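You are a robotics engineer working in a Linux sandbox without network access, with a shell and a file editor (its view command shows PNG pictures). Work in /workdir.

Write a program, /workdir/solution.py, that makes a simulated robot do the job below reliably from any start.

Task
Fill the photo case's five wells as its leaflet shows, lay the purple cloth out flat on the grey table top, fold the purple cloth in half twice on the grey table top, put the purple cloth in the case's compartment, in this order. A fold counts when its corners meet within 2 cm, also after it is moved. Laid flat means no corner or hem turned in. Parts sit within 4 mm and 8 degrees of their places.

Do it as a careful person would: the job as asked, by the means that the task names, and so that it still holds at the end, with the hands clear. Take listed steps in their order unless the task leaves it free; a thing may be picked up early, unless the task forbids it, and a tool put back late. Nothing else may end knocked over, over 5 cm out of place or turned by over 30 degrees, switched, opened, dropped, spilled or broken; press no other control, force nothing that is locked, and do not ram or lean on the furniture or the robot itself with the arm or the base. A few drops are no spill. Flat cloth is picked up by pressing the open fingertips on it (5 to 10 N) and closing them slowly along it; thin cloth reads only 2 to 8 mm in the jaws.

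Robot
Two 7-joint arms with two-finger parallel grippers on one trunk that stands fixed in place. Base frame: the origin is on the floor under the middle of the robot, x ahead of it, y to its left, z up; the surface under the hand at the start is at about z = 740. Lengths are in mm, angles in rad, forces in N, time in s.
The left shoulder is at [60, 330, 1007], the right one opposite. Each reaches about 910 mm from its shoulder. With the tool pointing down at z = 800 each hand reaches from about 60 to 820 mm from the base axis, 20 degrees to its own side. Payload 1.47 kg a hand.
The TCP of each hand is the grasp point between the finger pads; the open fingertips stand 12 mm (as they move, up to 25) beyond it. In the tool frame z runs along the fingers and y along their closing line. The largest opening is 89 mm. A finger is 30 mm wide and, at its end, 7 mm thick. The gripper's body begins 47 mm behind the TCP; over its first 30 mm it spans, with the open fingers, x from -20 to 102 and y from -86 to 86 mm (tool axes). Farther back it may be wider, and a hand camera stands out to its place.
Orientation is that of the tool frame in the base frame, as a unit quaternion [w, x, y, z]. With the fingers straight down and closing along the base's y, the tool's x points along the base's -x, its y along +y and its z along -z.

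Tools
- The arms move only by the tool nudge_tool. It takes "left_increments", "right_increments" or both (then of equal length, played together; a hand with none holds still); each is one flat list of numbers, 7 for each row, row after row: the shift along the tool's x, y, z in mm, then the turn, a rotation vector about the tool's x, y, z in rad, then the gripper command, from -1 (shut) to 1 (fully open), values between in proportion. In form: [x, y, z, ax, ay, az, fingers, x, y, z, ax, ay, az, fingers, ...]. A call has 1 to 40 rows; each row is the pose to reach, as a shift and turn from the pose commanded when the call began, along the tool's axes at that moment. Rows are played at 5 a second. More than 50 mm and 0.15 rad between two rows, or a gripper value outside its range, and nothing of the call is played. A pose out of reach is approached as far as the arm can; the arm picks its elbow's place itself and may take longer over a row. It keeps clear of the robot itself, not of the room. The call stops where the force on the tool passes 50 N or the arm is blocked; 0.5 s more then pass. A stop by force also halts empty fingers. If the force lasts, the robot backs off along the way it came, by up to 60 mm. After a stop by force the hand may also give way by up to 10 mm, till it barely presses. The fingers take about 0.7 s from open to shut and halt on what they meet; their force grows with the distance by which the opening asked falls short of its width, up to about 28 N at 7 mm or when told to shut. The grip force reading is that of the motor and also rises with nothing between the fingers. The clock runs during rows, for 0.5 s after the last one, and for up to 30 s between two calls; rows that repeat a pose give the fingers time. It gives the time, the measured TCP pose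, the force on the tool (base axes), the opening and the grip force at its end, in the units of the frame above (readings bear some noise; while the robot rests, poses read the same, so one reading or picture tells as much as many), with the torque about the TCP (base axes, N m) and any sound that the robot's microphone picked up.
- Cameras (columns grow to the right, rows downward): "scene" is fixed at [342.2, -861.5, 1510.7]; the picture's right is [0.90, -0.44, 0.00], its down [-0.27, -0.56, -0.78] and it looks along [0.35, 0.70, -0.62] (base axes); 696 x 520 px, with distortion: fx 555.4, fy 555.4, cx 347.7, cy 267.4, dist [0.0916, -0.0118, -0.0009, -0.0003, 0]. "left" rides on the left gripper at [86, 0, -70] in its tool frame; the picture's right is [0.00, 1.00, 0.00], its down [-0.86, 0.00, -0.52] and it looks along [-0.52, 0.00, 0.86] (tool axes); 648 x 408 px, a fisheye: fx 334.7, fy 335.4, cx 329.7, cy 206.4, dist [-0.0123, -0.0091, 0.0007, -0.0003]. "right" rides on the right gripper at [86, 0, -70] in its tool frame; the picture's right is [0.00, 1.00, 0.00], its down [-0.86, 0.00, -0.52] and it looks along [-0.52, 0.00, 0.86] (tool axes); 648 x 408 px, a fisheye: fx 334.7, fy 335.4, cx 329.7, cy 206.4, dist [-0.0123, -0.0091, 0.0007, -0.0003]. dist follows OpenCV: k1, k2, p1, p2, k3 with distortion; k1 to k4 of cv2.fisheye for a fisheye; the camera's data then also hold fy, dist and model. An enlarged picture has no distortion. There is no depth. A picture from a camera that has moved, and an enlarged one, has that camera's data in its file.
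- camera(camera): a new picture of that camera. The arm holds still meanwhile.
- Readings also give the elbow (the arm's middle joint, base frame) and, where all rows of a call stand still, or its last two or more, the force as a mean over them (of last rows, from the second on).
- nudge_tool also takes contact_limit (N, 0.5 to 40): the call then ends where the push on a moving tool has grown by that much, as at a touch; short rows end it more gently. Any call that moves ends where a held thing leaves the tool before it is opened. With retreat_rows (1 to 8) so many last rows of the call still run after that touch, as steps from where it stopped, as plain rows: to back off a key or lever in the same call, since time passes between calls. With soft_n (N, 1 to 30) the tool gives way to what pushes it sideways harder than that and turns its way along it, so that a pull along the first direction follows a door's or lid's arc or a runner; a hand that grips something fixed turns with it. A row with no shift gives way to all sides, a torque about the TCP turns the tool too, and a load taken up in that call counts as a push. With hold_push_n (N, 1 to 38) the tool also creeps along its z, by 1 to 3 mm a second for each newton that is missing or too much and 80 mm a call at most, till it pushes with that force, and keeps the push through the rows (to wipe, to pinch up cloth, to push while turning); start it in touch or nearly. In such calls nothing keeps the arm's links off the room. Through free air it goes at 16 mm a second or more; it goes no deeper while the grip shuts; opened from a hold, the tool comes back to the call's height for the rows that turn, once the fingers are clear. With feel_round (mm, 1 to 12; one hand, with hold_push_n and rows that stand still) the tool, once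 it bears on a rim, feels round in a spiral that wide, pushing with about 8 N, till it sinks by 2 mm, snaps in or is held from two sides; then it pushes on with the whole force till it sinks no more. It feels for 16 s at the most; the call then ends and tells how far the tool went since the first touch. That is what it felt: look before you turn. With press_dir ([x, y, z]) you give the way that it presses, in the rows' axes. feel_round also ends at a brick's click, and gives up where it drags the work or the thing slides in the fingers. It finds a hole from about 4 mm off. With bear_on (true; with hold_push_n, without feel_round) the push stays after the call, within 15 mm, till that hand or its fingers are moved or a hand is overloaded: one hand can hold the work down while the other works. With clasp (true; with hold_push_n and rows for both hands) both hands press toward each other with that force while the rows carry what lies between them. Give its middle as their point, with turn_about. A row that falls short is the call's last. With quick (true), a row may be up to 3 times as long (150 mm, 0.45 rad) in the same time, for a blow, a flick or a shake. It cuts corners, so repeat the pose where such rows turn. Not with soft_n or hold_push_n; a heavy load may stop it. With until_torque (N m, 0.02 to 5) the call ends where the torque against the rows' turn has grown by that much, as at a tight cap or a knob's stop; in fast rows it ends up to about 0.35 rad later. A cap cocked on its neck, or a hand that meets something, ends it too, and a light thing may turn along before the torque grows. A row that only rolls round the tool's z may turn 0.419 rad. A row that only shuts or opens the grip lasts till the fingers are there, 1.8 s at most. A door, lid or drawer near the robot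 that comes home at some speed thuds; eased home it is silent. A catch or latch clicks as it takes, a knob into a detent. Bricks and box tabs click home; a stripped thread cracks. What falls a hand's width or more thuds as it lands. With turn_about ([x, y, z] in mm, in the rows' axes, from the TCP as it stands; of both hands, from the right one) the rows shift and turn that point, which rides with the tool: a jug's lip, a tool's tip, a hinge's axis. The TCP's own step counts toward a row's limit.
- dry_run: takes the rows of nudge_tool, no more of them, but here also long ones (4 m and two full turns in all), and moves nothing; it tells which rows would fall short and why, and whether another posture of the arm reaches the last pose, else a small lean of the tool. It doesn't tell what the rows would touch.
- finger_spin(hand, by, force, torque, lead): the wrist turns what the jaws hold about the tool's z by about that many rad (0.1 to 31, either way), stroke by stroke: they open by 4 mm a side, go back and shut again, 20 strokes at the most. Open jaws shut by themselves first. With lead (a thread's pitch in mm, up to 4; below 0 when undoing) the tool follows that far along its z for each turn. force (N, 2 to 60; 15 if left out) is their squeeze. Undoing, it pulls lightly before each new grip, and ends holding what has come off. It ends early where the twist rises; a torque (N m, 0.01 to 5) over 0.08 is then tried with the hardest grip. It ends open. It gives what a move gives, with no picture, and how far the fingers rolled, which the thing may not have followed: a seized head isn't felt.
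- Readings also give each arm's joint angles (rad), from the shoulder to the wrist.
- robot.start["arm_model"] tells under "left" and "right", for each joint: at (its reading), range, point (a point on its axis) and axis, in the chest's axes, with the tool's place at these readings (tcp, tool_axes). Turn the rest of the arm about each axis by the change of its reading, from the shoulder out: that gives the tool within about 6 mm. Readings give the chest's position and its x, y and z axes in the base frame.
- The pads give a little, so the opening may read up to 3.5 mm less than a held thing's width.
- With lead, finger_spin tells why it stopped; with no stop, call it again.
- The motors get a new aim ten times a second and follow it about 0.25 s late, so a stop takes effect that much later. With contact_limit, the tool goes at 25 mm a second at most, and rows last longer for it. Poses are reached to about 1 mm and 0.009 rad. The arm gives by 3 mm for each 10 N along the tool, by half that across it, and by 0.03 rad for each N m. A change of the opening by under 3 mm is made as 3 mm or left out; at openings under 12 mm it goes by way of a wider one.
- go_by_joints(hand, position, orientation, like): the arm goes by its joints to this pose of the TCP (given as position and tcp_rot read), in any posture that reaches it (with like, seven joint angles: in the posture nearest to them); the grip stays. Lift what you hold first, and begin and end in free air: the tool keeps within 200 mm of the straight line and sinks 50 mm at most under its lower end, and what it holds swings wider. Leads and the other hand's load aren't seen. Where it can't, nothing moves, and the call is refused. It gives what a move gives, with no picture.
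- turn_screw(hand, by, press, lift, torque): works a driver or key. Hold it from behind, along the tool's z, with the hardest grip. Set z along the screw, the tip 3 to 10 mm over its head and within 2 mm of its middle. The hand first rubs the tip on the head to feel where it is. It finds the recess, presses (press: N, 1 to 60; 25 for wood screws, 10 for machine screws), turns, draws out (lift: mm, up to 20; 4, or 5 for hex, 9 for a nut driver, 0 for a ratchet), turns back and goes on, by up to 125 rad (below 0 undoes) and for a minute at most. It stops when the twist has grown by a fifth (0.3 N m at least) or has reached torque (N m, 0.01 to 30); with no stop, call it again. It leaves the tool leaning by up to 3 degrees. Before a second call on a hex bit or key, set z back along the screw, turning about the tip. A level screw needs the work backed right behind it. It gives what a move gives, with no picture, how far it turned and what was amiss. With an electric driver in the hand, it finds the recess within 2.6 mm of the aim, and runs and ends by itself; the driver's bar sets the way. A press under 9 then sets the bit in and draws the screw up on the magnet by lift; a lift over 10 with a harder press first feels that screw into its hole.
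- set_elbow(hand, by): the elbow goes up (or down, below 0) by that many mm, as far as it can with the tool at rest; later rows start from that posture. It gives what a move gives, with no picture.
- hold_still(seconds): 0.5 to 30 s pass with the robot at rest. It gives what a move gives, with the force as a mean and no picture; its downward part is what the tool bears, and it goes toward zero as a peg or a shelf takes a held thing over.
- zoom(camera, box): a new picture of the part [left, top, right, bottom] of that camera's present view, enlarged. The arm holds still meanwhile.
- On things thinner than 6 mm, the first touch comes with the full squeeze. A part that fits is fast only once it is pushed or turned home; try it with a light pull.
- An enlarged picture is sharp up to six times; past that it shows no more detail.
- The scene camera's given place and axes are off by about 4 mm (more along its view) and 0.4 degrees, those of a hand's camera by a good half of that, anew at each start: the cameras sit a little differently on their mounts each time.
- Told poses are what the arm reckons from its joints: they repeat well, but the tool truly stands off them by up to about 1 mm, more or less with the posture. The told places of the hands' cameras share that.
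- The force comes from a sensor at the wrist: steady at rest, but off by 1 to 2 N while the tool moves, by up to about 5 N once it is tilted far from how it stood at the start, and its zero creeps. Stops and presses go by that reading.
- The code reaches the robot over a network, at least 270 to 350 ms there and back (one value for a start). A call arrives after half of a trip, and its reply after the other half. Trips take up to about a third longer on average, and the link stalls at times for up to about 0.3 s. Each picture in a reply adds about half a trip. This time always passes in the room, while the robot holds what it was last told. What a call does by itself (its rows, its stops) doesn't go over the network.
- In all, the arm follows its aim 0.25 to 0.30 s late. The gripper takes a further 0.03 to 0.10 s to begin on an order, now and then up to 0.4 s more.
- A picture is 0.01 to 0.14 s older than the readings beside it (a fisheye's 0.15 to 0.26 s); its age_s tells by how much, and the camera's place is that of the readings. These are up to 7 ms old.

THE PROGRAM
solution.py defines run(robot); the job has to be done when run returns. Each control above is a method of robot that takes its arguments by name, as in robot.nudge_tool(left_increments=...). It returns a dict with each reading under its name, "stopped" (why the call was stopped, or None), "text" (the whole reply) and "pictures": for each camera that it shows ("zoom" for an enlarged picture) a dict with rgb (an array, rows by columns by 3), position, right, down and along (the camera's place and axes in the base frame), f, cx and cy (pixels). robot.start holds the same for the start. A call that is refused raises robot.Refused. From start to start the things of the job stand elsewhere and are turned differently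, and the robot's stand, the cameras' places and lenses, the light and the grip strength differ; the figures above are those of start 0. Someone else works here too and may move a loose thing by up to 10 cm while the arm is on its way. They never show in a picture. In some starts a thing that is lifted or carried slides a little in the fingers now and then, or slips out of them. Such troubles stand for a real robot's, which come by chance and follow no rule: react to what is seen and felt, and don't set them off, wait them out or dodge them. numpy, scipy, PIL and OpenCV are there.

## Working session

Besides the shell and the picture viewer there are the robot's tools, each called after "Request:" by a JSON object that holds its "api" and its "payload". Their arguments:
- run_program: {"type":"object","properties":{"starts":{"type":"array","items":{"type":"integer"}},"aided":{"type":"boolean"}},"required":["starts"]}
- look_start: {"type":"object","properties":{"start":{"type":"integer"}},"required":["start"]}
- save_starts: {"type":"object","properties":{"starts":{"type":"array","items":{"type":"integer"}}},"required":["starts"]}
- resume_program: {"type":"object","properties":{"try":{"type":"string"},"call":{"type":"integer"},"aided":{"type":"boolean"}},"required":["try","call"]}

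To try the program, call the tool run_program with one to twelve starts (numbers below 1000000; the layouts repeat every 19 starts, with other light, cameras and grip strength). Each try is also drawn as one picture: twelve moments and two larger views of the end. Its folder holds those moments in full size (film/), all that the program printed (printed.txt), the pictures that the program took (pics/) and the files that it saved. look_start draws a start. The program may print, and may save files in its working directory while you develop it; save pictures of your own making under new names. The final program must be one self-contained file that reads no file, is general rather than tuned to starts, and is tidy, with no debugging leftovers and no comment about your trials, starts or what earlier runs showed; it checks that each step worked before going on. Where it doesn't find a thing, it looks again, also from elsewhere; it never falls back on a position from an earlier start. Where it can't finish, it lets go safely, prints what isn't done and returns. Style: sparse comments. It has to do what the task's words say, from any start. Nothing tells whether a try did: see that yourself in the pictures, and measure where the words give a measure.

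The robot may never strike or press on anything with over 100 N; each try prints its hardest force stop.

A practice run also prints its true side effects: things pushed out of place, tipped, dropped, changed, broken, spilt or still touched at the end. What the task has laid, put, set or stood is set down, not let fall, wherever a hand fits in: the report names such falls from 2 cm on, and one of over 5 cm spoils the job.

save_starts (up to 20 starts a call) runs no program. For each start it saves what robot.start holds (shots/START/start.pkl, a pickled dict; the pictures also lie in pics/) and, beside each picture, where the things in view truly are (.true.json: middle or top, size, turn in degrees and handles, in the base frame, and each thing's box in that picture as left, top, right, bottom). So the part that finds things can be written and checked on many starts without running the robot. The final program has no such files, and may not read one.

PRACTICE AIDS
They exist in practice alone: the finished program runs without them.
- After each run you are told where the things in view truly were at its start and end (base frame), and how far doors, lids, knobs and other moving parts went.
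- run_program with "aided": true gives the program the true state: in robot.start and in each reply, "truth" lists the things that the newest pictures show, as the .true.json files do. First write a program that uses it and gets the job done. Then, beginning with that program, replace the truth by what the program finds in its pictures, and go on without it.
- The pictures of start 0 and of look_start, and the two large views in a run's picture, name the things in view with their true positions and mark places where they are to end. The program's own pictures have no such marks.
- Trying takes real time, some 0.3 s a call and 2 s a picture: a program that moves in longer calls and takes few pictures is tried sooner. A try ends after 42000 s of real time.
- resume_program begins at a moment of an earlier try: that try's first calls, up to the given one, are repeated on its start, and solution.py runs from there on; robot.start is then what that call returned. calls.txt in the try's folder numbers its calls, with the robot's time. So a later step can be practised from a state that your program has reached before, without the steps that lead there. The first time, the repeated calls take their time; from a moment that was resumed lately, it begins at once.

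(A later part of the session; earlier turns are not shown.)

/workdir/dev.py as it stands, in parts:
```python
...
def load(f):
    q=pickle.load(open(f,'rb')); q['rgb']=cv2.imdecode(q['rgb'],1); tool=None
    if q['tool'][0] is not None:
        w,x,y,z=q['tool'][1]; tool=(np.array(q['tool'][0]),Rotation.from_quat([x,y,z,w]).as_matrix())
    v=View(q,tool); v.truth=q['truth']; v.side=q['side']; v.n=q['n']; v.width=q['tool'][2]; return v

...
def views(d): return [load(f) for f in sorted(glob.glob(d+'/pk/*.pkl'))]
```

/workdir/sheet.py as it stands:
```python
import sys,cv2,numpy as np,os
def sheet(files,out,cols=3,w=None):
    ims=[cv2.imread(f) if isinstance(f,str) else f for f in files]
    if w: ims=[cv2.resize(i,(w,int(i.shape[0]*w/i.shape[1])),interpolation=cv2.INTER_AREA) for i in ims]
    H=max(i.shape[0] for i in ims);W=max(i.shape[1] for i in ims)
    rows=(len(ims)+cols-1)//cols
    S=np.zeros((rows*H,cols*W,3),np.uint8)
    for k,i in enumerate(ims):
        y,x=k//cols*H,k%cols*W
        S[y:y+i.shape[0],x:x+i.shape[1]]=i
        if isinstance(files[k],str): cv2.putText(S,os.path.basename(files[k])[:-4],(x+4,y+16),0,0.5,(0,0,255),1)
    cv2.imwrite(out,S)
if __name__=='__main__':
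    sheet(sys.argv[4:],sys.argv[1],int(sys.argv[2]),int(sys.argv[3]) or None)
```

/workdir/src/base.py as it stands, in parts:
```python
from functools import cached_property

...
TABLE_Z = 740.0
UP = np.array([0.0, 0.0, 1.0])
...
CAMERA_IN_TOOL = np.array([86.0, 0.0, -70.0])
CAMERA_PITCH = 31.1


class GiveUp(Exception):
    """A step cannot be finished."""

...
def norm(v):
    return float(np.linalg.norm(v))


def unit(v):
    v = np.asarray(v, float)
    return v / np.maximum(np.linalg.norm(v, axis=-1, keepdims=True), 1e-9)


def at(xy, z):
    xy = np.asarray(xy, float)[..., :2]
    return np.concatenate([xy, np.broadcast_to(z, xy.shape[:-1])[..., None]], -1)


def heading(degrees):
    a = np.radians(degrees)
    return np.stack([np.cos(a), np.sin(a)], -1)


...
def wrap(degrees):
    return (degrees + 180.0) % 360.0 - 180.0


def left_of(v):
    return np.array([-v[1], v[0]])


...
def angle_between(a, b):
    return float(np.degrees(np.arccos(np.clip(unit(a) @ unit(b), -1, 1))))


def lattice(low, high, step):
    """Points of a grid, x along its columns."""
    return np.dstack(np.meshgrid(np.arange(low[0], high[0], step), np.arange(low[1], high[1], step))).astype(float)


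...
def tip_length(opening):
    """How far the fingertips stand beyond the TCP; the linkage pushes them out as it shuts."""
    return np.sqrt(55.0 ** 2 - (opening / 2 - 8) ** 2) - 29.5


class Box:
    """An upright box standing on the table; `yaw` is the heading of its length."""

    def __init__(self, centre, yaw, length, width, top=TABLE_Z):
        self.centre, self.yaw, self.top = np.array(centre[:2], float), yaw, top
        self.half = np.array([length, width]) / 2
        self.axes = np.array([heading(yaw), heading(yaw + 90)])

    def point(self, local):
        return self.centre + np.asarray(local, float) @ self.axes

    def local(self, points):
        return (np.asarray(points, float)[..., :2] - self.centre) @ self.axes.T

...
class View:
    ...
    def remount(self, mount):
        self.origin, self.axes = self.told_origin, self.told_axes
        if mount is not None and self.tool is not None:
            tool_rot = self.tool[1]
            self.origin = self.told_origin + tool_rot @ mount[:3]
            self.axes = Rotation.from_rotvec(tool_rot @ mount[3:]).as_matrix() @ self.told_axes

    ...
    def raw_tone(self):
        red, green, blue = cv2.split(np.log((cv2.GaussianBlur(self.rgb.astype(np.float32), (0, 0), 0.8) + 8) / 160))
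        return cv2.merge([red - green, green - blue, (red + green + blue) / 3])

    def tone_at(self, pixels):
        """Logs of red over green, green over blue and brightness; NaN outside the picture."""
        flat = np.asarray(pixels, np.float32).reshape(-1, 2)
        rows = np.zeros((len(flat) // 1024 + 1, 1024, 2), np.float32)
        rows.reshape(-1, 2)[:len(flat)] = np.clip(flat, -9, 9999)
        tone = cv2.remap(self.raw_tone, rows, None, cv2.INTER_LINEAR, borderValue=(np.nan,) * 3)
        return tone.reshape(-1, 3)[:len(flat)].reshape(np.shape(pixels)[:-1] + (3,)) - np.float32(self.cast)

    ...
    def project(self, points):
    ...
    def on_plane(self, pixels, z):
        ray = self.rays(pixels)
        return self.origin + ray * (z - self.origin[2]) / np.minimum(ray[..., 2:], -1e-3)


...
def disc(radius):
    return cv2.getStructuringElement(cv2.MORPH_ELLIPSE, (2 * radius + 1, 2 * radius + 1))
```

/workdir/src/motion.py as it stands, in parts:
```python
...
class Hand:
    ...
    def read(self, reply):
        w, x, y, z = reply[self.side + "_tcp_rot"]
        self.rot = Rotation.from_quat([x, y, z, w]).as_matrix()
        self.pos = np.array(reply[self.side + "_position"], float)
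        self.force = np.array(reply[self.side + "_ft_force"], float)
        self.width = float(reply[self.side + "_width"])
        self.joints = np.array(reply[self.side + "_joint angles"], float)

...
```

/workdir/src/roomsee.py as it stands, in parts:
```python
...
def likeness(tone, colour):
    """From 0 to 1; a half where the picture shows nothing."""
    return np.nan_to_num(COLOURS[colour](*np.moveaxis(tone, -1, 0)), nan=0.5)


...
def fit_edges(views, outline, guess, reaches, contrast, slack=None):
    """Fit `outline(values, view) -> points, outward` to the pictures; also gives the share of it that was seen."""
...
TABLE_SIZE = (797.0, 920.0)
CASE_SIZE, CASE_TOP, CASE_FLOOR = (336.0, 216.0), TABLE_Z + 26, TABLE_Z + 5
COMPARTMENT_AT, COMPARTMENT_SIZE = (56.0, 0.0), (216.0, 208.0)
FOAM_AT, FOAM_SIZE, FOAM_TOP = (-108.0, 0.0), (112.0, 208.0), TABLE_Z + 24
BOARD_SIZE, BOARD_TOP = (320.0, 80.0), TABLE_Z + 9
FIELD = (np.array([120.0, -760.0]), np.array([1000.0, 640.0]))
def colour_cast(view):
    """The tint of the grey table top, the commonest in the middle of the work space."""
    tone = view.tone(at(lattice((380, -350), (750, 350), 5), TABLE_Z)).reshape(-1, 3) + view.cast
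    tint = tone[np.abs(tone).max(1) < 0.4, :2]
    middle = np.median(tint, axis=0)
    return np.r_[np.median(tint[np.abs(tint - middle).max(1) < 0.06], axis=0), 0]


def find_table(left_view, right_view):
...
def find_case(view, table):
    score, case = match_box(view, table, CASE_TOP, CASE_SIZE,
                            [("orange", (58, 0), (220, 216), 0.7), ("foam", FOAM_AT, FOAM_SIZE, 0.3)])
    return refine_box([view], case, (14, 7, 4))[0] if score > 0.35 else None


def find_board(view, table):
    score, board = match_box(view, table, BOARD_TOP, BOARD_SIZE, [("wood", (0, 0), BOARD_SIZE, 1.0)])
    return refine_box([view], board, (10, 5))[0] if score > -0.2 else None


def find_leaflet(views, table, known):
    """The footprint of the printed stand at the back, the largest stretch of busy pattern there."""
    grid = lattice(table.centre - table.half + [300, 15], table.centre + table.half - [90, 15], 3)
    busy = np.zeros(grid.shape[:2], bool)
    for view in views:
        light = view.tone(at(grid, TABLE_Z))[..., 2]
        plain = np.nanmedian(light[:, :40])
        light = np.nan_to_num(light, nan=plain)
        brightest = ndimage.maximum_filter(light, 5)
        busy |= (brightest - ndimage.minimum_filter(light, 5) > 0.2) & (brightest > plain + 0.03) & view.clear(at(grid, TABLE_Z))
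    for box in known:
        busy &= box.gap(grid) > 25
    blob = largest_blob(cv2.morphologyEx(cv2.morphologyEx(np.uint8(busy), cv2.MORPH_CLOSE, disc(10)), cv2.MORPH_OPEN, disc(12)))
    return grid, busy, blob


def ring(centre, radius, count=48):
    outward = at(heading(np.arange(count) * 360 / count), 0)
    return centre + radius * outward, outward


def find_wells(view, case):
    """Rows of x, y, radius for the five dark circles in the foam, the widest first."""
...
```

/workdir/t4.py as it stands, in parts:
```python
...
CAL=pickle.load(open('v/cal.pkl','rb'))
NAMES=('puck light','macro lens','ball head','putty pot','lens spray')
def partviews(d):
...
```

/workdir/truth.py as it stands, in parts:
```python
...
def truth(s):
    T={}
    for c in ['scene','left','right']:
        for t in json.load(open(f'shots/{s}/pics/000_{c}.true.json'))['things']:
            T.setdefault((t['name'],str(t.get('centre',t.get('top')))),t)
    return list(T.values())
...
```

View /workdir/v/a.png

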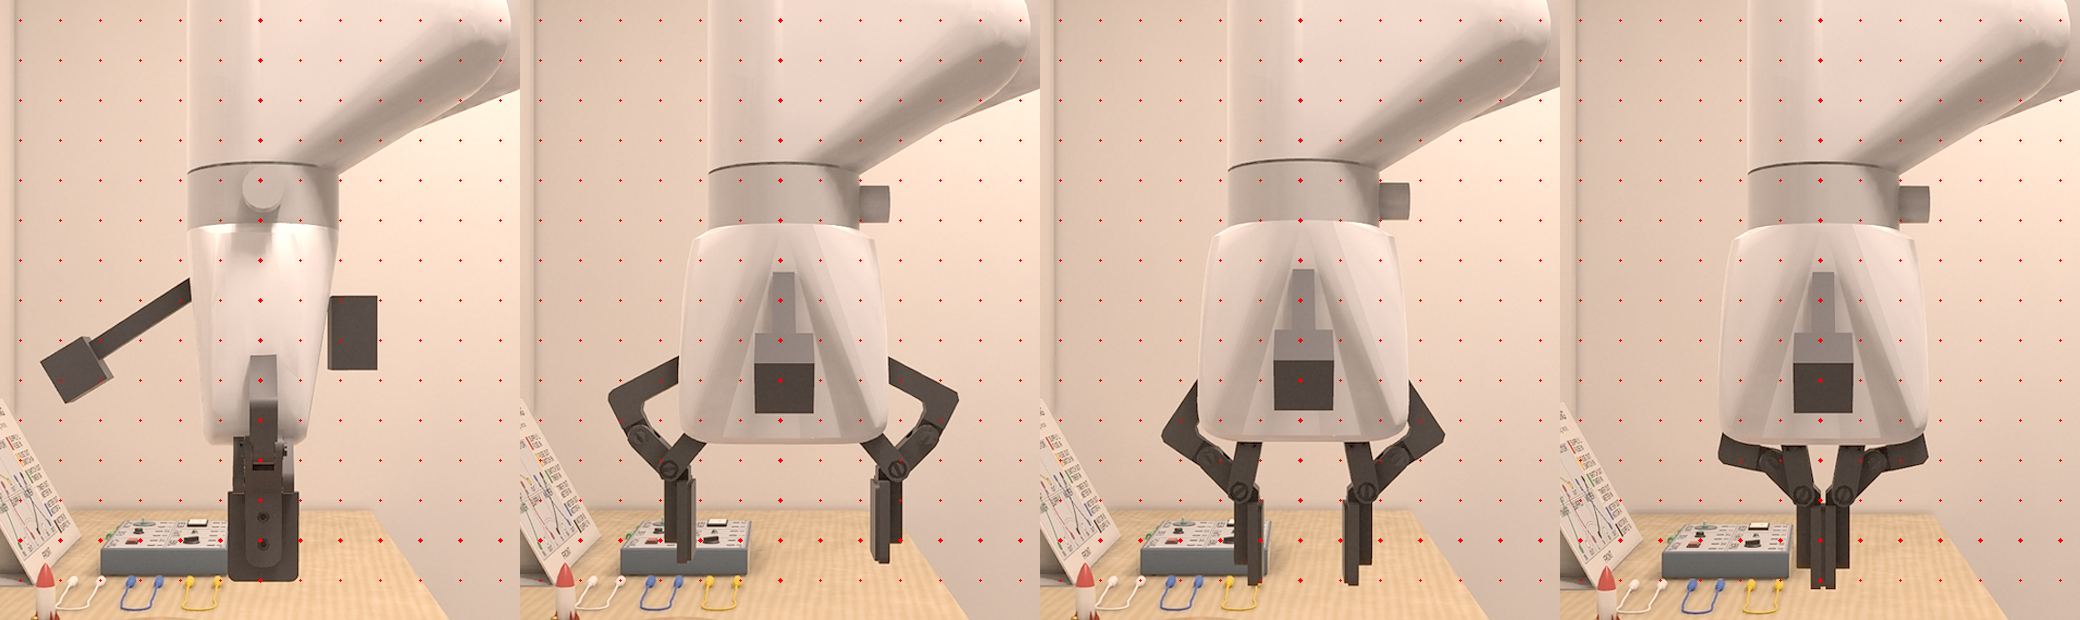

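```bash
cd /workdir
python3 - <<'E'
s=open('src/base.py').read()
s=s.replace('''class Box:
''','''def finger_blocks(opening):
    """Pads and links as (low corner, high corner) in the tool's axes."""
    blocks = np.array([[[-15.5, 0, -41], [15.5, 7, 0]], [[-8, 7, -41], [8, 14, -12]],
                       [[-15, 0, -65], [15, 21, -41]], [[-8, 15, -100], [8, 50, -60]]]) + [0, opening / 2, tip_length(opening)]
    return [*blocks, *np.sort(blocks * [1, -1, 1], axis=1)]


def skin(blocks, step):
    """Points over the faces of blocks."""
    points = []
    for low, high in blocks:
        grid = np.stack(np.meshgrid(*[np.linspace(a, b, int(np.ceil((b - a) / step)) + 1) for a, b in zip(low, high)]), -1)
        points.append(grid[((grid == low) | (grid == high)).any(-1)])
    return np.vstack(points)


@cache
def gripper_points(opening):
    return np.vstack([skin(finger_blocks(opening), 11), skin(GRIPPER_BODY, 24)])


class Box:
''')
s=s.replace('''CAMERA_PITCH = 31.1
''','''CAMERA_PITCH = 31.1
GRIPPER_BODY = np.array([[[-24, -52, -90], [24, 52, -47]], [[-58, -20, -123], [-24, 20, -85]],
                         [[-37, -52, -160], [37, 52, -90]], [[-45, -55, -270], [45, 55, -160]],
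                         [[74, -14, -101], [110, 14, -68]]], float)
''')
s=s.replace("import cached_property","import cache, cached_property")
s=s.replace('''        return cv2.merge([red - green, green - blue, (red + green + blue) / 3])
''','''        tone = cv2.merge([red - green, green - blue, (red + green + blue) / 3])
        for block in [*finger_blocks(self.tool[2]), GRIPPER_BODY[0]] if self.tool else []:
            points = self.tool[0] + skin([block + [[-1], [1]]], 15) @ self.tool[1].T
            hull = cv2.convexHull(np.int32(np.clip(self.project(points), -9999, 9999)))
            cv2.fillConvexPoly(tone, hull, (np.nan,) * 3)
        return tone
''').replace("NaN outside the picture.","NaN outside the picture and on the gripper.")
open('src/base.py','w').write(s)
s=open('dev.py').read()
s=s.replace("Rotation.from_quat([x,y,z,w]).as_matrix())\n","Rotation.from_quat([x,y,z,w]).as_matrix(),q['tool'][2])\n")
open('dev.py','w').write(s)
s=open('src/roomsee.py').read()
s=s.replace("FOAM_AT, FOAM_SIZE, FOAM_TOP = (-108.0, 0.0), (112.0, 208.0), TABLE_Z + 24","FOAM_AT, FOAM_SIZE, WELL_DEPTH = (-108.0, 0.0), (112.0, 208.0), 14.0").replace("FOAM_TOP","CASE_TOP")
s=s.replace(" & view.clear(at(grid, TABLE_Z))","")
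s+='''

def calibrate(views, wells):
    """The camera's true seat on the hand and the wells' true places, from pictures at several turns and heights."""
    def outline(values, view):
        view.remount(values[:6])
        rings = [ring(at(xy, CASE_TOP), radius) for xy, radius in zip(values[6:].reshape(-1, 2), wells[:, 2])]
        return [np.vstack(column) for column in zip(*rings)]

    guess = np.r_[np.zeros(6), wells[:, :2].ravel()]
    values, _ = fit_edges(views, outline, guess, (8, 4, 2, 1), darker_inside, [4] * 6 + [100] * 2 * len(wells))
    return values[:6], np.c_[values[6:].reshape(-1, 2), wells[:, 2]]
'''
open('src/roomsee.py','w').write(s)
s=open('src/base.py').read()
s=s.replace("tool_rot @ mount[3:])","tool_rot @ mount[3:] / 1000)")
open('src/base.py','w').write(s)
E
cat > src/partsee.py <<'E'


# ---------------------------------------------------------------- seeing the parts

class Kind:
    """A turned part: its profile as (height, radius, colour of the stretch that ends there), from the foot up."""

    def __init__(self, name, key_colour, diameter, profile, rims):
        self.name, self.key_colour, self.radius, self.rims = name, key_colour, diameter / 2, np.array(rims, float)
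        self.profile = np.array([(0, 0)] + [point[:2] for point in profile], float)
        self.colours = [point[2] for point in profile]
        self.height = self.profile[:, 0].max()

    @cache
    def stencil(self, slant):
        """Per colour, spots in the picture plane and their weights, for a view `slant` degrees off the axis."""
        sine, cosine = np.sin(np.radians(slant)), np.cos(np.radians(slant))
        names = sorted({colour for colour in self.colours if colour})
        canvas, depth = np.zeros((101, 101), int), []
        around = heading(np.arange(0, 360, 1.5))
        for start, end, colour in zip(self.profile, self.profile[1:], self.colours):
            for height, radius in np.linspace(start, end, int(1.5 * norm(end - start)) + 2):
                height, (front, side) = height - self.height / 2, (radius * around).T
                label = np.full(len(side), names.index(colour) + 1 if colour else -1)
                depth.append(np.c_[height * cosine + front * sine, height * sine - front * cosine, side, label])
        depth = np.vstack(depth)
        _, along, across, label = np.round(depth[np.argsort(depth[:, 0])]).astype(int).T
        canvas[across + 50, along + 50] = label
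        spots, stencil = lattice((-50, -50), (51, 51), 2), {}
        for label, colour in enumerate(names, 1):
            inside = canvas == label
            halo = (cv2.dilate(np.uint8(inside), disc(5)) > 0) & ~inside & (canvas >= 0)
            weights = (inside - 0.8 * halo * inside.sum() / max(halo.sum(), 1))[::2, ::2] * 4 / max((canvas > 0).sum(), 500)
            stencil[colour] = spots[weights != 0], weights[weights != 0]
        return stencil


KINDS = [
    Kind("puck light", "white", 52, [(0, 26, None), (31, 26, None), (31, 23, None), (33, 23, "white"), (33, 0, "white")],
         [(0, 26), (31, 26), (32.6, 23)]),
    Kind("macro lens", "black", 38.5, [(0, 18, "black"), (8, 19, "black"), (30, 19, "black"), (37, 18, "black"), (38, 0, "black")],
         [(0, 18), (37, 18.5), (37, 15.5)]),
    Kind("ball head", "blue", 29, [(0, 14.5, "blue"), (30, 14.5, "blue"), (34, 11, "blue"), (41, 8, None), (45, 4, None),
                                   (45, 12.3, "black"), (50, 12.3, "black"), (50, 3, "black"), (56, 3, None), (56, 0, None)],
         [(0.5, 14.5), (30, 14.5), (45, 12.3), (49.6, 12), (56, 2.8)]),
    Kind("putty pot", "green", 33.7, [(0, 16.6, "cream"), (27, 16.6, "cream"), (36, 16.8, "green"), (36, 0, "green")],
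         [(0.5, 16.5), (27, 16.8), (35.6, 16.7)]),
    Kind("lens spray", "yellow", 22, [(0, 11, "yellow"), (41, 11, "yellow"), (46, 7.5, "yellow"), (62, 7.5, "white"), (62, 0, "white")],
         [(0.5, 10.8), (46, 7.5), (61.7, 7.3)]),
]


class Part:
    def __init__(self, kind, centre, axis, score=0.0):
        self.kind, self.centre, self.axis, self.score = kind, np.array(centre, float), unit(axis), score
        self.foot = self.centre - self.axis * kind.height / 2
        self.tilt = angle_between(axis, UP)

    def moved(self, shift, rot=np.eye(3)):
        return Part(self.kind, shift + rot @ self.centre, rot @ self.axis, self.score)

    def distance(self, points):
        offset = points - self.centre
        along = offset @ self.axis
        side = np.linalg.norm(offset - along[..., None] * self.axis, axis=-1) - self.kind.radius
        along = np.abs(along) - self.kind.height / 2
        return np.hypot(np.maximum(side, 0), np.maximum(along, 0)) + np.minimum(np.maximum(side, along), 0)

    def frame(self, eye):
        side = unit(np.cross(self.axis, eye - self.centre))
        return np.array([np.cross(side, self.axis), side, self.axis])

    def visible_edges(self, eye):
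        """Points and outward directions on the rims and flanks that show, in `frame` from the foot."""
        eye, kind, points, outward = self.frame(eye) @ (eye - self.foot), self.kind, [], []
        for height, radius in kind.rims:
            rim, out = ring(UP * height, radius, int(2.5 * radius) + 6)
            points.append(rim)
            outward.append(np.cross(np.cross(UP, out), eye - rim))
        for (low, radius), (high, other) in zip(kind.profile, kind.profile[1:]):
            for sense in (-1, 1) if high - low > 4.5 and abs(radius - other) < 0.5 else ():
                out = at(heading(sense * np.degrees(np.arccos(min(radius / eye[0], 1)))), 0)
                heights = np.arange(low + 2, high - 1, 2)
                points.append(radius * out + np.outer(heights, UP))
                outward.append(np.tile(out, (len(heights), 1)))
        points, outward = np.vstack(points), unit(np.vstack(outward))
        sight = points[:, None] + unit(eye - points)[:, None] * np.arange(1, 70, 1.0)[:, None]
        girth = np.interp(sight[..., 2], kind.profile[1:-1, 0], kind.profile[1:-1, 1], left=0, right=0)
        shown = ~(np.hypot(sight[..., 0], sight[..., 1]) < girth - 0.9).any(1)
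        return points[shown], outward[shown]


LIE_OPTIONS = np.array([UP] + [at(heading(yaw) * np.sin(np.radians(tilt)), np.cos(np.radians(tilt)))
                               for tilt, step in ((20, 60), (45, 30), (65, 15), (90, 15)) for yaw in range(0, 360, step)])


def match_part(view, kind, guess, reach, ground, axes=LIE_OPTIONS):
    """The pose within `reach` of the guess whose colours best match the picture."""
    sight, span = unit(view.origin - guess), 2 * int(reach / 2) + 52
    plane = np.array([unit(np.cross(view.axes[:, 1], -sight)), unit(np.cross(-sight, np.cross(view.axes[:, 1], -sight)))])
    patch = guess + lattice((-span, -span), (span + 1, span + 1), 2) @ plane
    tone = view.tone(patch)
    fields = {colour: np.float32(likeness(tone, colour)) for colour in kind.stencil(0)}
    best = Part(kind, guess, UP, -1.0)
    for axis in axes:
        along, score = unit(plane @ axis + 1e-6), -0.04 * (axis[2] < 0.99)
        for colour, (spots, weights) in kind.stencil(5 * round(angle_between(axis, sight) / 5)).items():
            kernel = np.zeros((53, 53), np.float32)
            np.add.at(kernel, tuple(np.round(spots @ [along, left_of(along)] / 2).astype(int).T[::-1] + 26), weights)
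            score = score + cv2.matchTemplate(fields[colour], kernel, cv2.TM_CCORR)
        row, column = np.unravel_index(score.argmax(), score.shape)
        if score[row, column] > best.score:
            height = ground + kind.height / 2 * abs(axis[2]) + kind.radius * norm(axis[:2])
            best = Part(kind, view.on_plane(view.project(patch[row + 26, column + 26]), height), axis, float(score[row, column]))
    return best


def spot_parts(view, kinds, allowed, ground):
    """Likely places of those kinds in a wide picture, the likeliest first."""
    grid = lattice(*FIELD, 3)
    tone, free, found = view.tone(at(grid, TABLE_Z + 30)), allowed(grid), []
    for kind in kinds:
        field = np.float32(likeness(tone, kind.key_colour) * np.isfinite(tone[..., 0]))
        blobs = (cv2.GaussianBlur(field, (0, 0), kind.radius / 6) - cv2.GaussianBlur(field, (0, 0), kind.radius / 2.5)) * free
        peaks = np.argwhere((blobs == ndimage.maximum_filter(blobs, 15)) & (blobs > 0.08))
        for row, column in sorted(peaks, key=lambda peak: -blobs[tuple(peak)])[:4]:
            found.append(match_part(view, kind, at(grid[row, column], TABLE_Z + 30), 24, ground(grid[row, column])))
    return sorted(found, key=lambda part: -part.score)


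def refine_part(views, part, reaches=(6, 4, 2.5, 1.5, 1), slack=(20, 20, 20, 10, 10)):
    """The part fitted to the edges in the pictures; its score is the share of its edges that was seen."""
    for reach in reaches:
        tilts = part.frame(part.centre + [1.0, 0.37, 0.21])[:2]
        edges = {view: (*part.visible_edges(view.origin), part.frame(view.origin)) for view in views}

        def swing(values):
            return Rotation.from_rotvec(np.radians(values[3:]) @ tilts).as_matrix()

        def outline(values, view):
            points, outward, frame = edges[view]
            return part.centre + values[:3] + (points - UP * part.kind.height / 2) @ frame @ swing(values).T, outward @ frame

        values, seen = fit_edges(views, outline, np.zeros(5), (reach,), any_step, slack)
        part = Part(part.kind, part.centre + values[:3], swing(values) @ part.axis, seen)
    return part
E
echo base motion roomsee partsee clothsee cloth > src/ORDER
cat > t3.py <<'E'
exec(open('dev.py').read())
np.set_printoptions(precision=1,suppress=True,linewidth=200)
CAL={}
for d in sorted(glob.glob('runs/01[56]*')):
    V=views(d); L,R=V[:2]; T=V[-1].truth; t0=time.time()
    cr=colour_cast(R); cl=colour_cast(L)
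    for v in V: v.cast=cl if v.side=='left' else cr
    tb=find_table(L,R); cs=find_case(R,tb); bd=find_board(R,tb)
    c=T['orange photo case']; b=T['narrow plywood board']
    n0=[int(l[1:].split(']')[0]) for l in open(d+'/log.txt').read().split('puck light')[0].split('\n') if l][-1]
    W=[v for v in V[5:] if v.n<=n0]
    wells=find_wells(W[0],cs); wells[:,2]=sorted([k.radius+1 for k in KINDS])[::-1]
    m,w=calibrate(W,wells); ct=Box(c['centre'],c['yaw']+90,336,216)
    R.remount(m); cs=find_case(R,tb)
    print(d[-2:],tb.centre-T['grey table top']['top'][:2],cs.centre-c['centre'][:2],round(wrap(cs.yaw-90-c['yaw']),1),bd.centre-b['centre'][:2],len(W),m,ct.local(w[:,:2]).mean(0),round(norm(w[0,:2]-w[4,:2]),2),round(time.time()-t0,1))
    CAL[d]=(m,cr,tb,cs,bd,n0)
pickle.dump(CAL,open('v/cal.pkl','wb'))
E
python3 t3.py
```

```text
19 [-1.5 -2. ] [-2.9 -2.9] 0.2 [-3.1 -1.9] 4 [ 1.1  1.4 -0.8  0.6  1.9  0.5] [-105.7  -17.1] 141.51 1.3
20 [-1.5  4. ] [-1.7  1.6] 0.9 [-0.4  6.5] 4 [-4.5  0.8  1.7  0.7 -1.1 -0.4] [-104.5  -17.5] 141.5 1.3
21 [-3.5 -4. ] [-3.3  0.5] -0.1 [-1.6 -1.1] 4 [ 3.2  0.7 -0.6 -0.3  0.9 -0.1] [-105.9  -15.5] 142.01 1.1
22 [-1.5  0. ] [ 0.1 -0.1] 0.0 [-0.6  3. ] 4 [ 0.8 -0.3 -2.7 -1.2 -0.3 -0.5] [-105.7  -16.6] 141.66 1.7
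23 [-6.5  0. ] [-5.  2.] 0.5 [-3.2  4.3] 4 [-2.6  0.8  4.2 -1.5 -0.6 -0.6] [-107.1  -14.9] 141.76 1.3
24 [ 2.5 -4. ] [ 0.7 -1.4] -0.2 [-1.1 -2.4] 4 [ 4.  -0.5 -1.7  1.5  1.   0.1] [-106.2  -16.2] 141.58 1.3
25 [ 0.5 -2. ] [-2.5 -0.1] 0.3 [-0.7  0.4] 4 [-0.3 -0.   0.9  1.2  1.4  0.2] [-105.7  -17.6] 141.34 1.3
26 [-3.5  2. ] [-0.6 -1.1] -0.1 [-2.2  5.4] 4 [-2.7  0.9  0.5 -0.9 -1.8 -0.3] [-105.4  -15.7] 141.94 1.5
27 [-3.5  0. ] [0.9 0.1] 0.2 [-2.3  4. ] 2 [-2.3  1.5  2.3 -1.1 -0.4 -0.3] [-107.   -17.3] 141.55 1.1
28 [-3.5 -2. ] [-2.3 -0.4] 0.1 [-3.5  2.4] 4 [-0.3  0.3 -1.3 -3.   0.8 -1.1] [-105.6  -17. ] 141.58 1.0
29 [-1.5 -2. ] [-3.9 -0.1] -0.2 [ 0.3 -0.6] 6 [ 2.7 -2.7  1.9  2.1 -0.7 -1.7] [-104.9  -14.5] 141.52 1.2
30 [-1.5 -4. ] [-2.5 -0.8] 0.5 [-1.8 -0.4] 6 [ 1.9  0.5  1.2  1.   0.2 -0.5] [-105.4  -17.5] 141.23 1.3
31 [ 0.5 -2. ] [ 0.4 -2.7] -0.8 [2.6 1.9] 6 [-2.4 -0.2  1.1  1.2 -2.4  1.1] [-104.2  -16.1] 141.59 1.3
32 [-1.5 -2. ] [-3.3 -1.1] 0.0 [-1.   1.3] 6 [-0.6 -0.5  1.8  0.3 -1.7  1.9] [-106.3  -17.6] 141.36 1.5
33 [-1.5 -2. ] [-2.4  0.3] 0.2 [-1.1  1.4] 6 [ 1.1 -1.6 -1.3 -2.7  0.3 -0.1] [-105.8  -17.7] 141.47 1.2
34 [-0.5 -2. ] [ 1.4 -1.8] -0.3 [-0.1  1.9] 6 [-0.7 -0.6  0.8 -1.7 -1.2 -1.8] [-107.4  -14.9] 141.6 1.2
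35 [0.5 0. ] [ 0.6 -0.1] -0.1 [-0.8  4.4] 6 [-0.  -0.1  0.  -1.2 -2.6  0.1] [-105.7  -18.7] 142.2 1.2
36 [-2.5  0. ] [-1.7 -1.1] 0.6 [-1.5  2.8] 6 [-1.9  1.6  3.3  1.1 -0.9  0.5] [-105.3  -16.3] 141.43 1.4
37 [-1.5 -2. ] [-1.8  0.6] -0.2 [-2.5  0.3] 6 [ 0.8  2.   2.2  1.1  1.2 -0.5] [-104.6  -15.8] 141.34 1.3
```

```bash
cd /workdir && cat > t4.py <<'E'
exec(open('dev.py').read())
from sheet import sheet
np.set_printoptions(precision=1,suppress=True,linewidth=200)
CAL=pickle.load(open('v/cal.pkl','rb'))
def partviews(d):
    V=views(d); out={}
    for v in V:
        if v.side=='right': v.remount(CAL[d][0]); v.cast=CAL[d][1]
    for k in KINDS:
        c=np.array(V[1].truth.get(k.name,V[-1].truth[k.name])['centre']); out[k]=[v for v in V[5:] if v.n>CAL[d][5] and norm(v.project(c)-324)<40 and v.origin[2]<1000]
    return V,out
def overlay(v,p):
    im=v.rgb[:,:,::-1].copy(); pts,_=p.visible_edges(v.origin)
    for q in v.project(p.foot+pts@p.frame(v.origin)): cv2.circle(im,tuple(np.int32(q*16)),20,(0,0,255),-1,cv2.LINE_AA,4)
    return im
if __name__=='__main__':
  ims=[]; FIT={}
  for d in sorted(CAL):
    V,P=partviews(d); m,cr,tb,cs,bd,_=CAL[d]; T=V[4].truth; t0=time.time()
    ground=lambda xy: 749 if bd.gap(xy)<0 else 740
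    allowed=lambda g:(tb.gap(g)<15)&(cs.gap(g)>0)&(g[...,0]<tb.centre[0]+60)
    s=d[-2:]+' '
    F=spot_parts(V[1],KINDS,allowed,ground)
    for k in KINDS:
        c=T[k.name]['centre']; good=[p.score for p in F if p.kind is k and norm(p.centre-c)<20]+[0]; bad=[p.score for p in F if p.kind is k and norm(p.centre-c)>=20]+[0]
        s+=f"{k.name[:3]} {good[0]:.2f}/{bad[0]:.2f} "
    s+=f' {time.time()-t0:.1f}s\n   '
    for k in KINDS:
        c=np.array(T[k.name]['centre']); p=match_part(P[k][0],k,c+[5,-5,0],16,ground(c)); q=refine_part(P[k],p); FIT[d,k.name]=(q.centre,q.axis)
        s+=f"{p.score:.2f} {q.score:.2f}{q.centre-c}{q.tilt-T[k.name]['tilt']:.0f}|"
        if d[-2:] in sys.argv: ims.append(overlay(P[k][0],q)[124:524,124:524])
    print(s,f'{time.time()-t0:.1f}s')
  sheet(ims,'v/a.png',5); pickle.dump(FIT,open('v/fit.pkl','wb'))
E
python3 t4.py 30 31
```

```text
19 puc 0.95/0.25 mac 0.75/0.55 bal 0.36/0.56 put 0.74/0.00 len 0.68/0.00  1.6s
   0.58 0.46[-2.4  1.5  6.3]105|0.78 0.67[ 0.2 -0.   1.3]2|0.57 0.63[-0.3 -1.8 -0.7]0|0.76 0.64[-3.1 -1.8  0.2]17|0.70 0.92[-0.  -1.3 -0.8]0| 2.3s
20 puc 0.86/0.45 mac 0.62/0.50 bal 0.38/0.33 put 0.61/0.00 len 0.64/0.00  0.8s
   0.81 0.28[-4.2 -4.5  4.9]46|0.51 0.74[ 0.2 -0.1  2.5]1|0.59 0.66[0.7 0.1 2.9]0|0.80 0.58[-2.9 -1.   1. ]15|0.69 0.90[ 0.1 -0.6  0.3]0| 1.3s
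21 puc 0.52/0.36 mac 0.71/0.48 bal 0.38/0.44 put 0.66/0.00 len 0.73/0.00  0.8s
   0.91 0.65[-0.8  1.4 -1.4]4|0.50 0.70[0.5 0.8 2.5]1|0.55 0.68[-0.   1.2  1.3]0|0.80 0.62[-3.9  0.   1.5]17|0.75 0.79[0.1 0.7 0.7]-0| 1.3s
22 puc 0.94/0.60 mac 0.76/0.61 bal 0.50/0.63 put 0.53/0.00 len 0.67/0.00  0.7s
   0.69 0.49[-4.  -3.8 -1.4]22|0.80 0.83[ 0.2 -0.1  2. ]2|0.62 0.71[ 0.4 -0.7  1.9]0|0.62 0.84[ 0.3 -1.1  0.8]0|0.69 0.80[ 0.3 -0.7  0.8]0| 1.2s
23 puc 0.95/0.25 mac 0.81/0.57 bal 0.41/0.60 put 0.70/0.00 len 0.74/0.00  0.9s
   0.84 0.36[-0.1  1.8  4.8]38|0.86 0.68[0.1 1.9 2. ]1|0.58 0.59[-0.4  1.9  2. ]0|0.75 0.62[-3.7  0.2  0.7]16|0.77 0.72[-0.5  1.4  1.1]-1| 1.4s
24 puc 0.96/0.27 mac 0.82/0.49 bal 0.42/0.58 put 0.70/0.00 len 0.67/0.00  0.8s
   0.80 0.60[-4.8 -3.7 -1.9]21|0.82 0.75[-0.3  0.9  0.8]1|0.65 0.63[-1.   0.2 -0.1]0|0.76 0.62[-4.3 -1.1  0.1]17|0.72 0.93[-1.2 -0.8 -1.3]0| 1.2s
25 puc 0.69/0.26 mac 0.77/0.59 bal 0.45/0.49 put 0.74/0.00 len 0.68/0.00  0.7s
   0.85 0.34[ 1.4 -0.8  7.9]39|0.77 0.77[-1.2 -0.5  1.2]1|0.58 0.72[-0.9 -0.7  1.5]0|0.74 0.44[-3.6 -4.7  0. ]21|0.68 0.95[-0.6 -0.6 -0.2]0| 1.1s
26 puc 0.94/0.34 mac 0.79/0.49 bal 0.40/0.57 put 0.75/0.00 len 0.62/0.00  0.8s
   0.79 0.53[-3.9 -3.  -0.7]21|0.80 0.76[0.5 0.9 2.2]2|0.55 0.65[0.1 0.7 1.7]0|0.73 0.49[-2.9 -3.3  1.4]21|0.71 0.82[0.3 0.8 0.5]0| 1.3s
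27 puc 0.72/0.21 mac 0.80/0.54 bal 0.76/0.58 put 0.74/0.00 len 0.67/0.00  0.8s
   0.75 0.51[ 2.  -1.2  2.4]42|0.85 0.70[1.  1.3 0.8]2|0.70 0.60[1.3 1.7 0.6]-0|0.76 0.68[-1.7 -0.2  0.3]16|0.70 0.81[1.2 0.6 0. ]-0| 1.3s
28 puc 0.93/0.64 mac 0.64/0.52 bal 0.49/0.34 put 0.70/0.00 len 0.69/0.00  0.9s
   0.93 0.74[ 0.8 -0.2 -1.7]1|0.66 0.73[ 1.2 -0.2  2.2]1|0.54 0.69[ 1.4 -0.2  1.9]0|0.77 0.61[-2.6 -1.5  1.2]19|0.72 0.69[1.  0.  1.3]-1| 1.4s
29 puc 0.36/0.25 mac 0.77/0.69 bal 0.47/0.62 put 0.76/0.00 len 0.66/0.00  0.8s
   0.67 0.51[ 2.  -0.6  7.7]51|0.80 0.79[-0.8  1.   1.7]1|0.55 0.62[-0.3  0.1  0.6]0|0.75 0.56[-4.  -3.5  0.4]22|0.71 0.90[-0.4  0.9 -0.2]0| 1.4s
30 puc 0.61/0.28 mac 0.76/0.62 bal 0.50/0.55 put 0.74/0.00 len 0.68/0.00  0.9s
   0.73 0.41[-1.1 -1.7 -1.6]45|0.85 0.81[ 1.4 -0.3  2.6]1|0.56 0.67[ 0.6 -0.7  0.9]0|0.75 0.63[-3.3 -1.9  0.8]18|0.68 0.78[ 0.3 -0.7  0.5]-1| 1.5s
31 puc 0.69/0.23 mac 0.78/0.40 bal 0.84/0.52 put 0.73/0.00 len 0.63/0.00  0.8s
   0.88 0.71[ 1.2 -1.2 -2.8]2|0.80 0.71[ 0.8 -0.9  0.8]2|0.85 0.66[0.5 0.1 0.9]-0|0.80 0.68[-1.5 -1.2  0.1]15|0.70 0.87[ 1.4 -1.1 -0.9]0| 1.3s
32 puc 0.94/0.38 mac 0.81/0.49 bal 0.40/0.60 put 0.71/0.00 len 0.72/0.00  0.8s
   0.75 0.57[ 1.4 -2.9  8.5]47|0.86 0.78[-0.2 -0.4  1.6]2|0.55 0.69[-0.3 -0.9  1.8]0|0.77 0.56[-3.4 -4.7  0.8]21|0.70 0.82[-0.2 -1.2  0.6]-1| 1.3s
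33 puc 0.90/0.41 mac 0.71/0.48 bal 0.42/0.52 put 0.74/0.00 len 0.70/0.00  0.8s
   0.80 0.41[-5.  -3.6 -2.2]23|0.80 0.83[-0.2 -0.1  1.8]2|0.54 0.70[-0.2 -0.7  1.4]0|0.76 0.64[-3.8 -1.4  1. ]17|0.71 0.90[-0.3 -0.9  0.4]0| 1.3s
34 puc 0.80/0.45 mac 0.79/0.49 bal 0.30/0.61 put 0.74/0.00 len 0.70/0.00  0.8s
   0.58 0.34[ 1.  -2.1  5.8]113|0.83 0.78[-0.1 -0.2  0.8]2|0.53 0.67[ 1.2 -1.5  1.1]0|0.77 0.86[ 0.4 -1.2  0.1]0|0.67 0.92[ 0.4 -1.  -0.7]0| 1.4s
35 puc 0.92/0.29 mac 0.78/0.47 bal 0.41/0.54 put 0.68/0.00 len 0.66/0.00  0.9s
   0.83 0.64[ 2.1 -1.6 -2.9]2|0.86 0.71[3.1 0.2 1.4]2|0.60 0.62[ 2.7 -0.2  0.7]1|0.74 0.54[-0.  -1.7 -0. ]15|0.65 0.87[ 2.2 -0.8 -0.9]0| 1.4s
36 puc 0.94/0.58 mac 0.81/0.52 bal 0.31/0.61 put 0.67/0.00 len 0.61/0.00  0.7s
   0.61 0.31[-0.5  1.7  2.8]101|0.72 0.87[0.1 1.  1.8]2|0.54 0.69[0.3 0.3 1.3]0|0.68 0.83[0.2 0.7 1. ]0|0.63 0.94[ 0.2  0.5 -0. ]0| 1.2s
37 puc 0.93/0.26 mac 0.81/0.67 bal 0.49/0.50 put 0.73/0.00 len 0.67/0.00  0.8s
   0.92 0.70[ 1.   0.7 -1.7]1|0.84 0.83[1.6 1.1 1.8]1|0.59 0.72[1.1 0.6 2. ]0|0.73 0.61[-2.  -0.4  0.5]16|0.72 0.90[1.3 0.6 0.1]0| 1.3s
```

View /workdir/v/a.png

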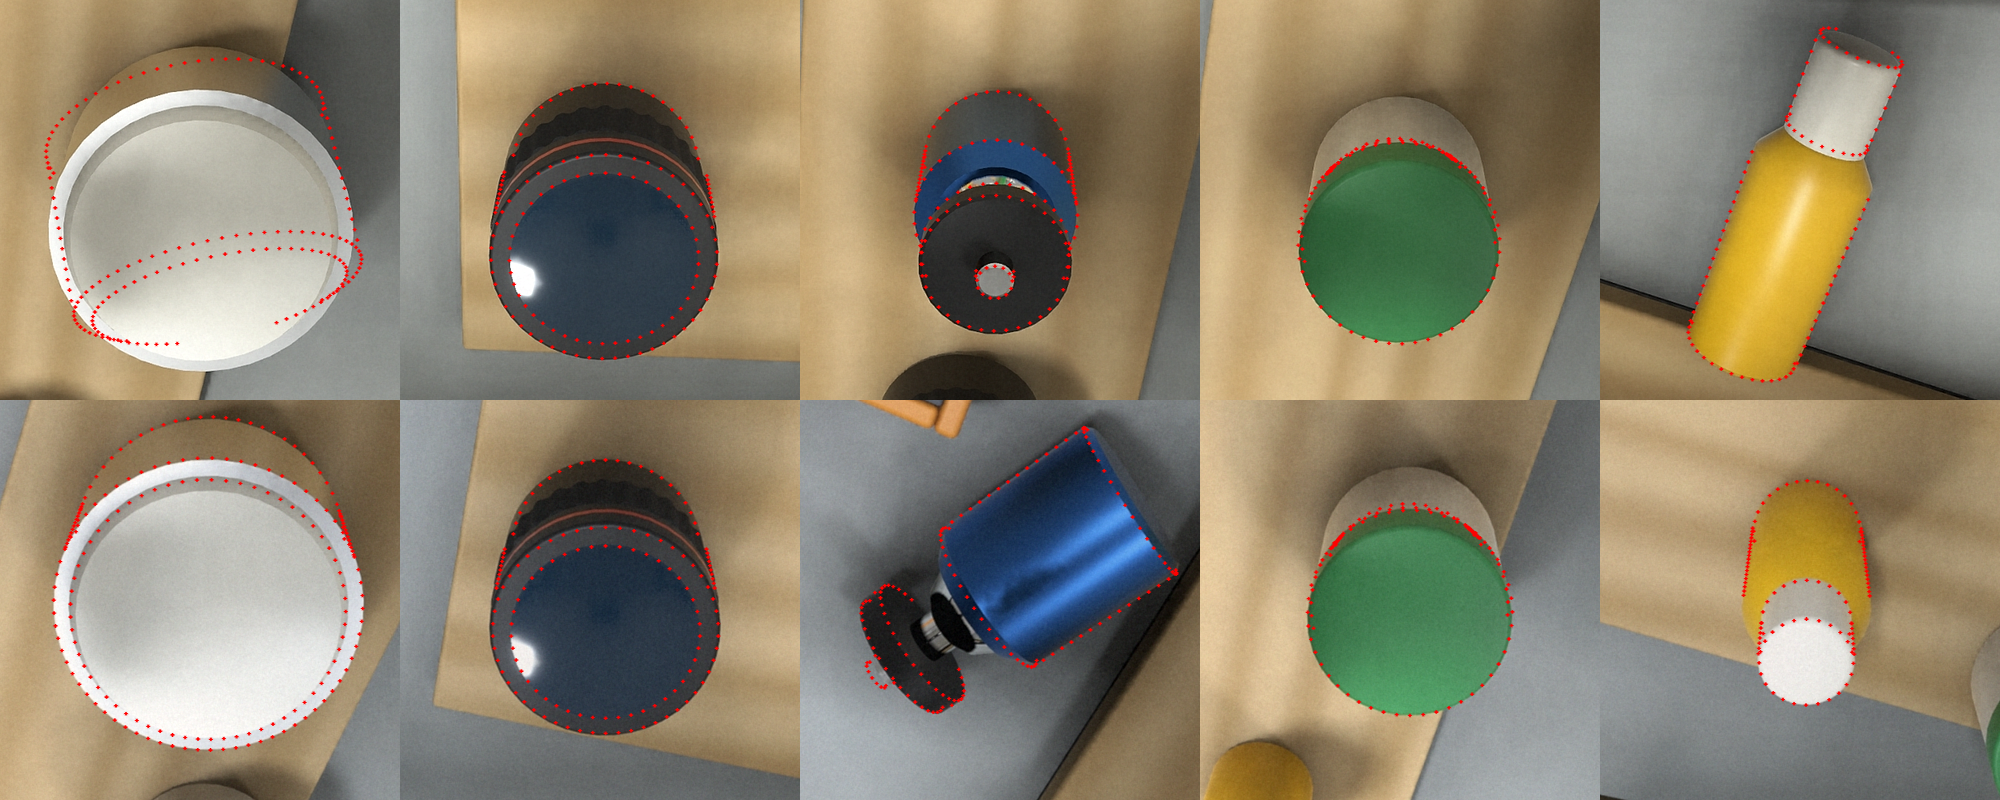

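```bash
cd /workdir && python3 - <<'E'
s=open('src/partsee.py').read()
s=s.replace("* 4 / max((canvas > 0).sum(), 500)","* 8 / ((canvas > 0).sum() + (canvas != 0).sum())")
s=s.replace("[(0, 26), (31, 26), (32.6, 23)]","[(0, 26), (29, 26), (29, 23.2), (32.5, 22)]")
open('src/partsee.py','w').write(s)
E
cat > t5.py <<'E'
exec(open('t4.py').read().split("if __name__")[0])
D={d:partviews(d) for d in sorted(CAL)[10:]}
for k in KINDS:
  for it in range(2):
    R=[]
    for d,(V,P) in D.items():
        t=V[4].truth[k.name]
        if t['tilt']: continue
        p=refine_part(P[k],Part(k,at(t['centre'],749+k.height/2),UP),(3,2,1,0.7),(20,20,.001,.001,.001)); row=[]
        for j,(z,r) in enumerate(k.rims):
            E={}
            for v in P[k]:
                pts,out=p.visible_edges(v.origin); m=(abs(pts[:,2]-z)<1e-6)&(abs(np.hypot(*pts[:,:2].T)-r)<1e-6); E[v]=(pts[m],out[m],p.frame(v.origin))
            x,seen=fit_edges(P[k],lambda x,v:(p.foot+at(E[v][0][:,:2]*x[1]/r,x[0])@E[v][2],E[v][1]@E[v][2]),[z,r],(1.2,0.8,0.6),any_step,[3,1]); row.append([*x,seen])
        R.append(row)
    R=np.array(R); k.rims=np.median(R,0)[:,:2]
  print(k.name,np.median(R,0).round(2).tolist(),R.std(0)[:,:2].round(1).tolist())
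E
python3 t5.py
```

```text
puck light [[1.63, 25.91, 0.85], [28.34, 25.96, 1.0], [29.0, 23.2, nan], [31.42, 21.95, 1.0]] [[0.3, 0.1], [0.3, 0.1], [0.0, 0.0], [0.2, 0.1]]
macro lens [[-0.4, 18.61, 0.7], [38.02, 18.66, 0.76], [38.24, 15.44, 0.75]] [[0.3, 0.1], [0.2, 0.0], [0.3, 0.0]]
ball head [[0.66, 14.29, 0.83], [30.09, 14.37, 0.99], [46.8, 12.66, 0.66], [50.92, 12.34, 0.78], [55.54, 3.05, 0.96]] [[0.3, 0.1], [0.2, 0.0], [0.4, 0.1], [0.3, 0.1], [0.2, 0.0]]
putty pot [[1.55, 16.48, 0.9], [27.37, 16.72, 0.84], [35.37, 16.66, 0.9]] [[0.2, 0.1], [0.2, 0.1], [0.2, 0.0]]
lens spray [[1.37, 10.87, 0.87], [45.76, 7.75, 0.76], [60.97, 7.47, 0.85]] [[0.3, 0.1], [0.2, 0.1], [0.5, 0.0]]
numpy/_core/fromnumeric.py:3860: RuntimeWarning: Mean of empty slice.
  return _methods._mean(a, axis=axis, dtype=dtype,
numpy/_core/_methods.py:144: RuntimeWarning: invalid value encountered in scalar divide
  ret = ret.dtype.type(ret / rcount)
```

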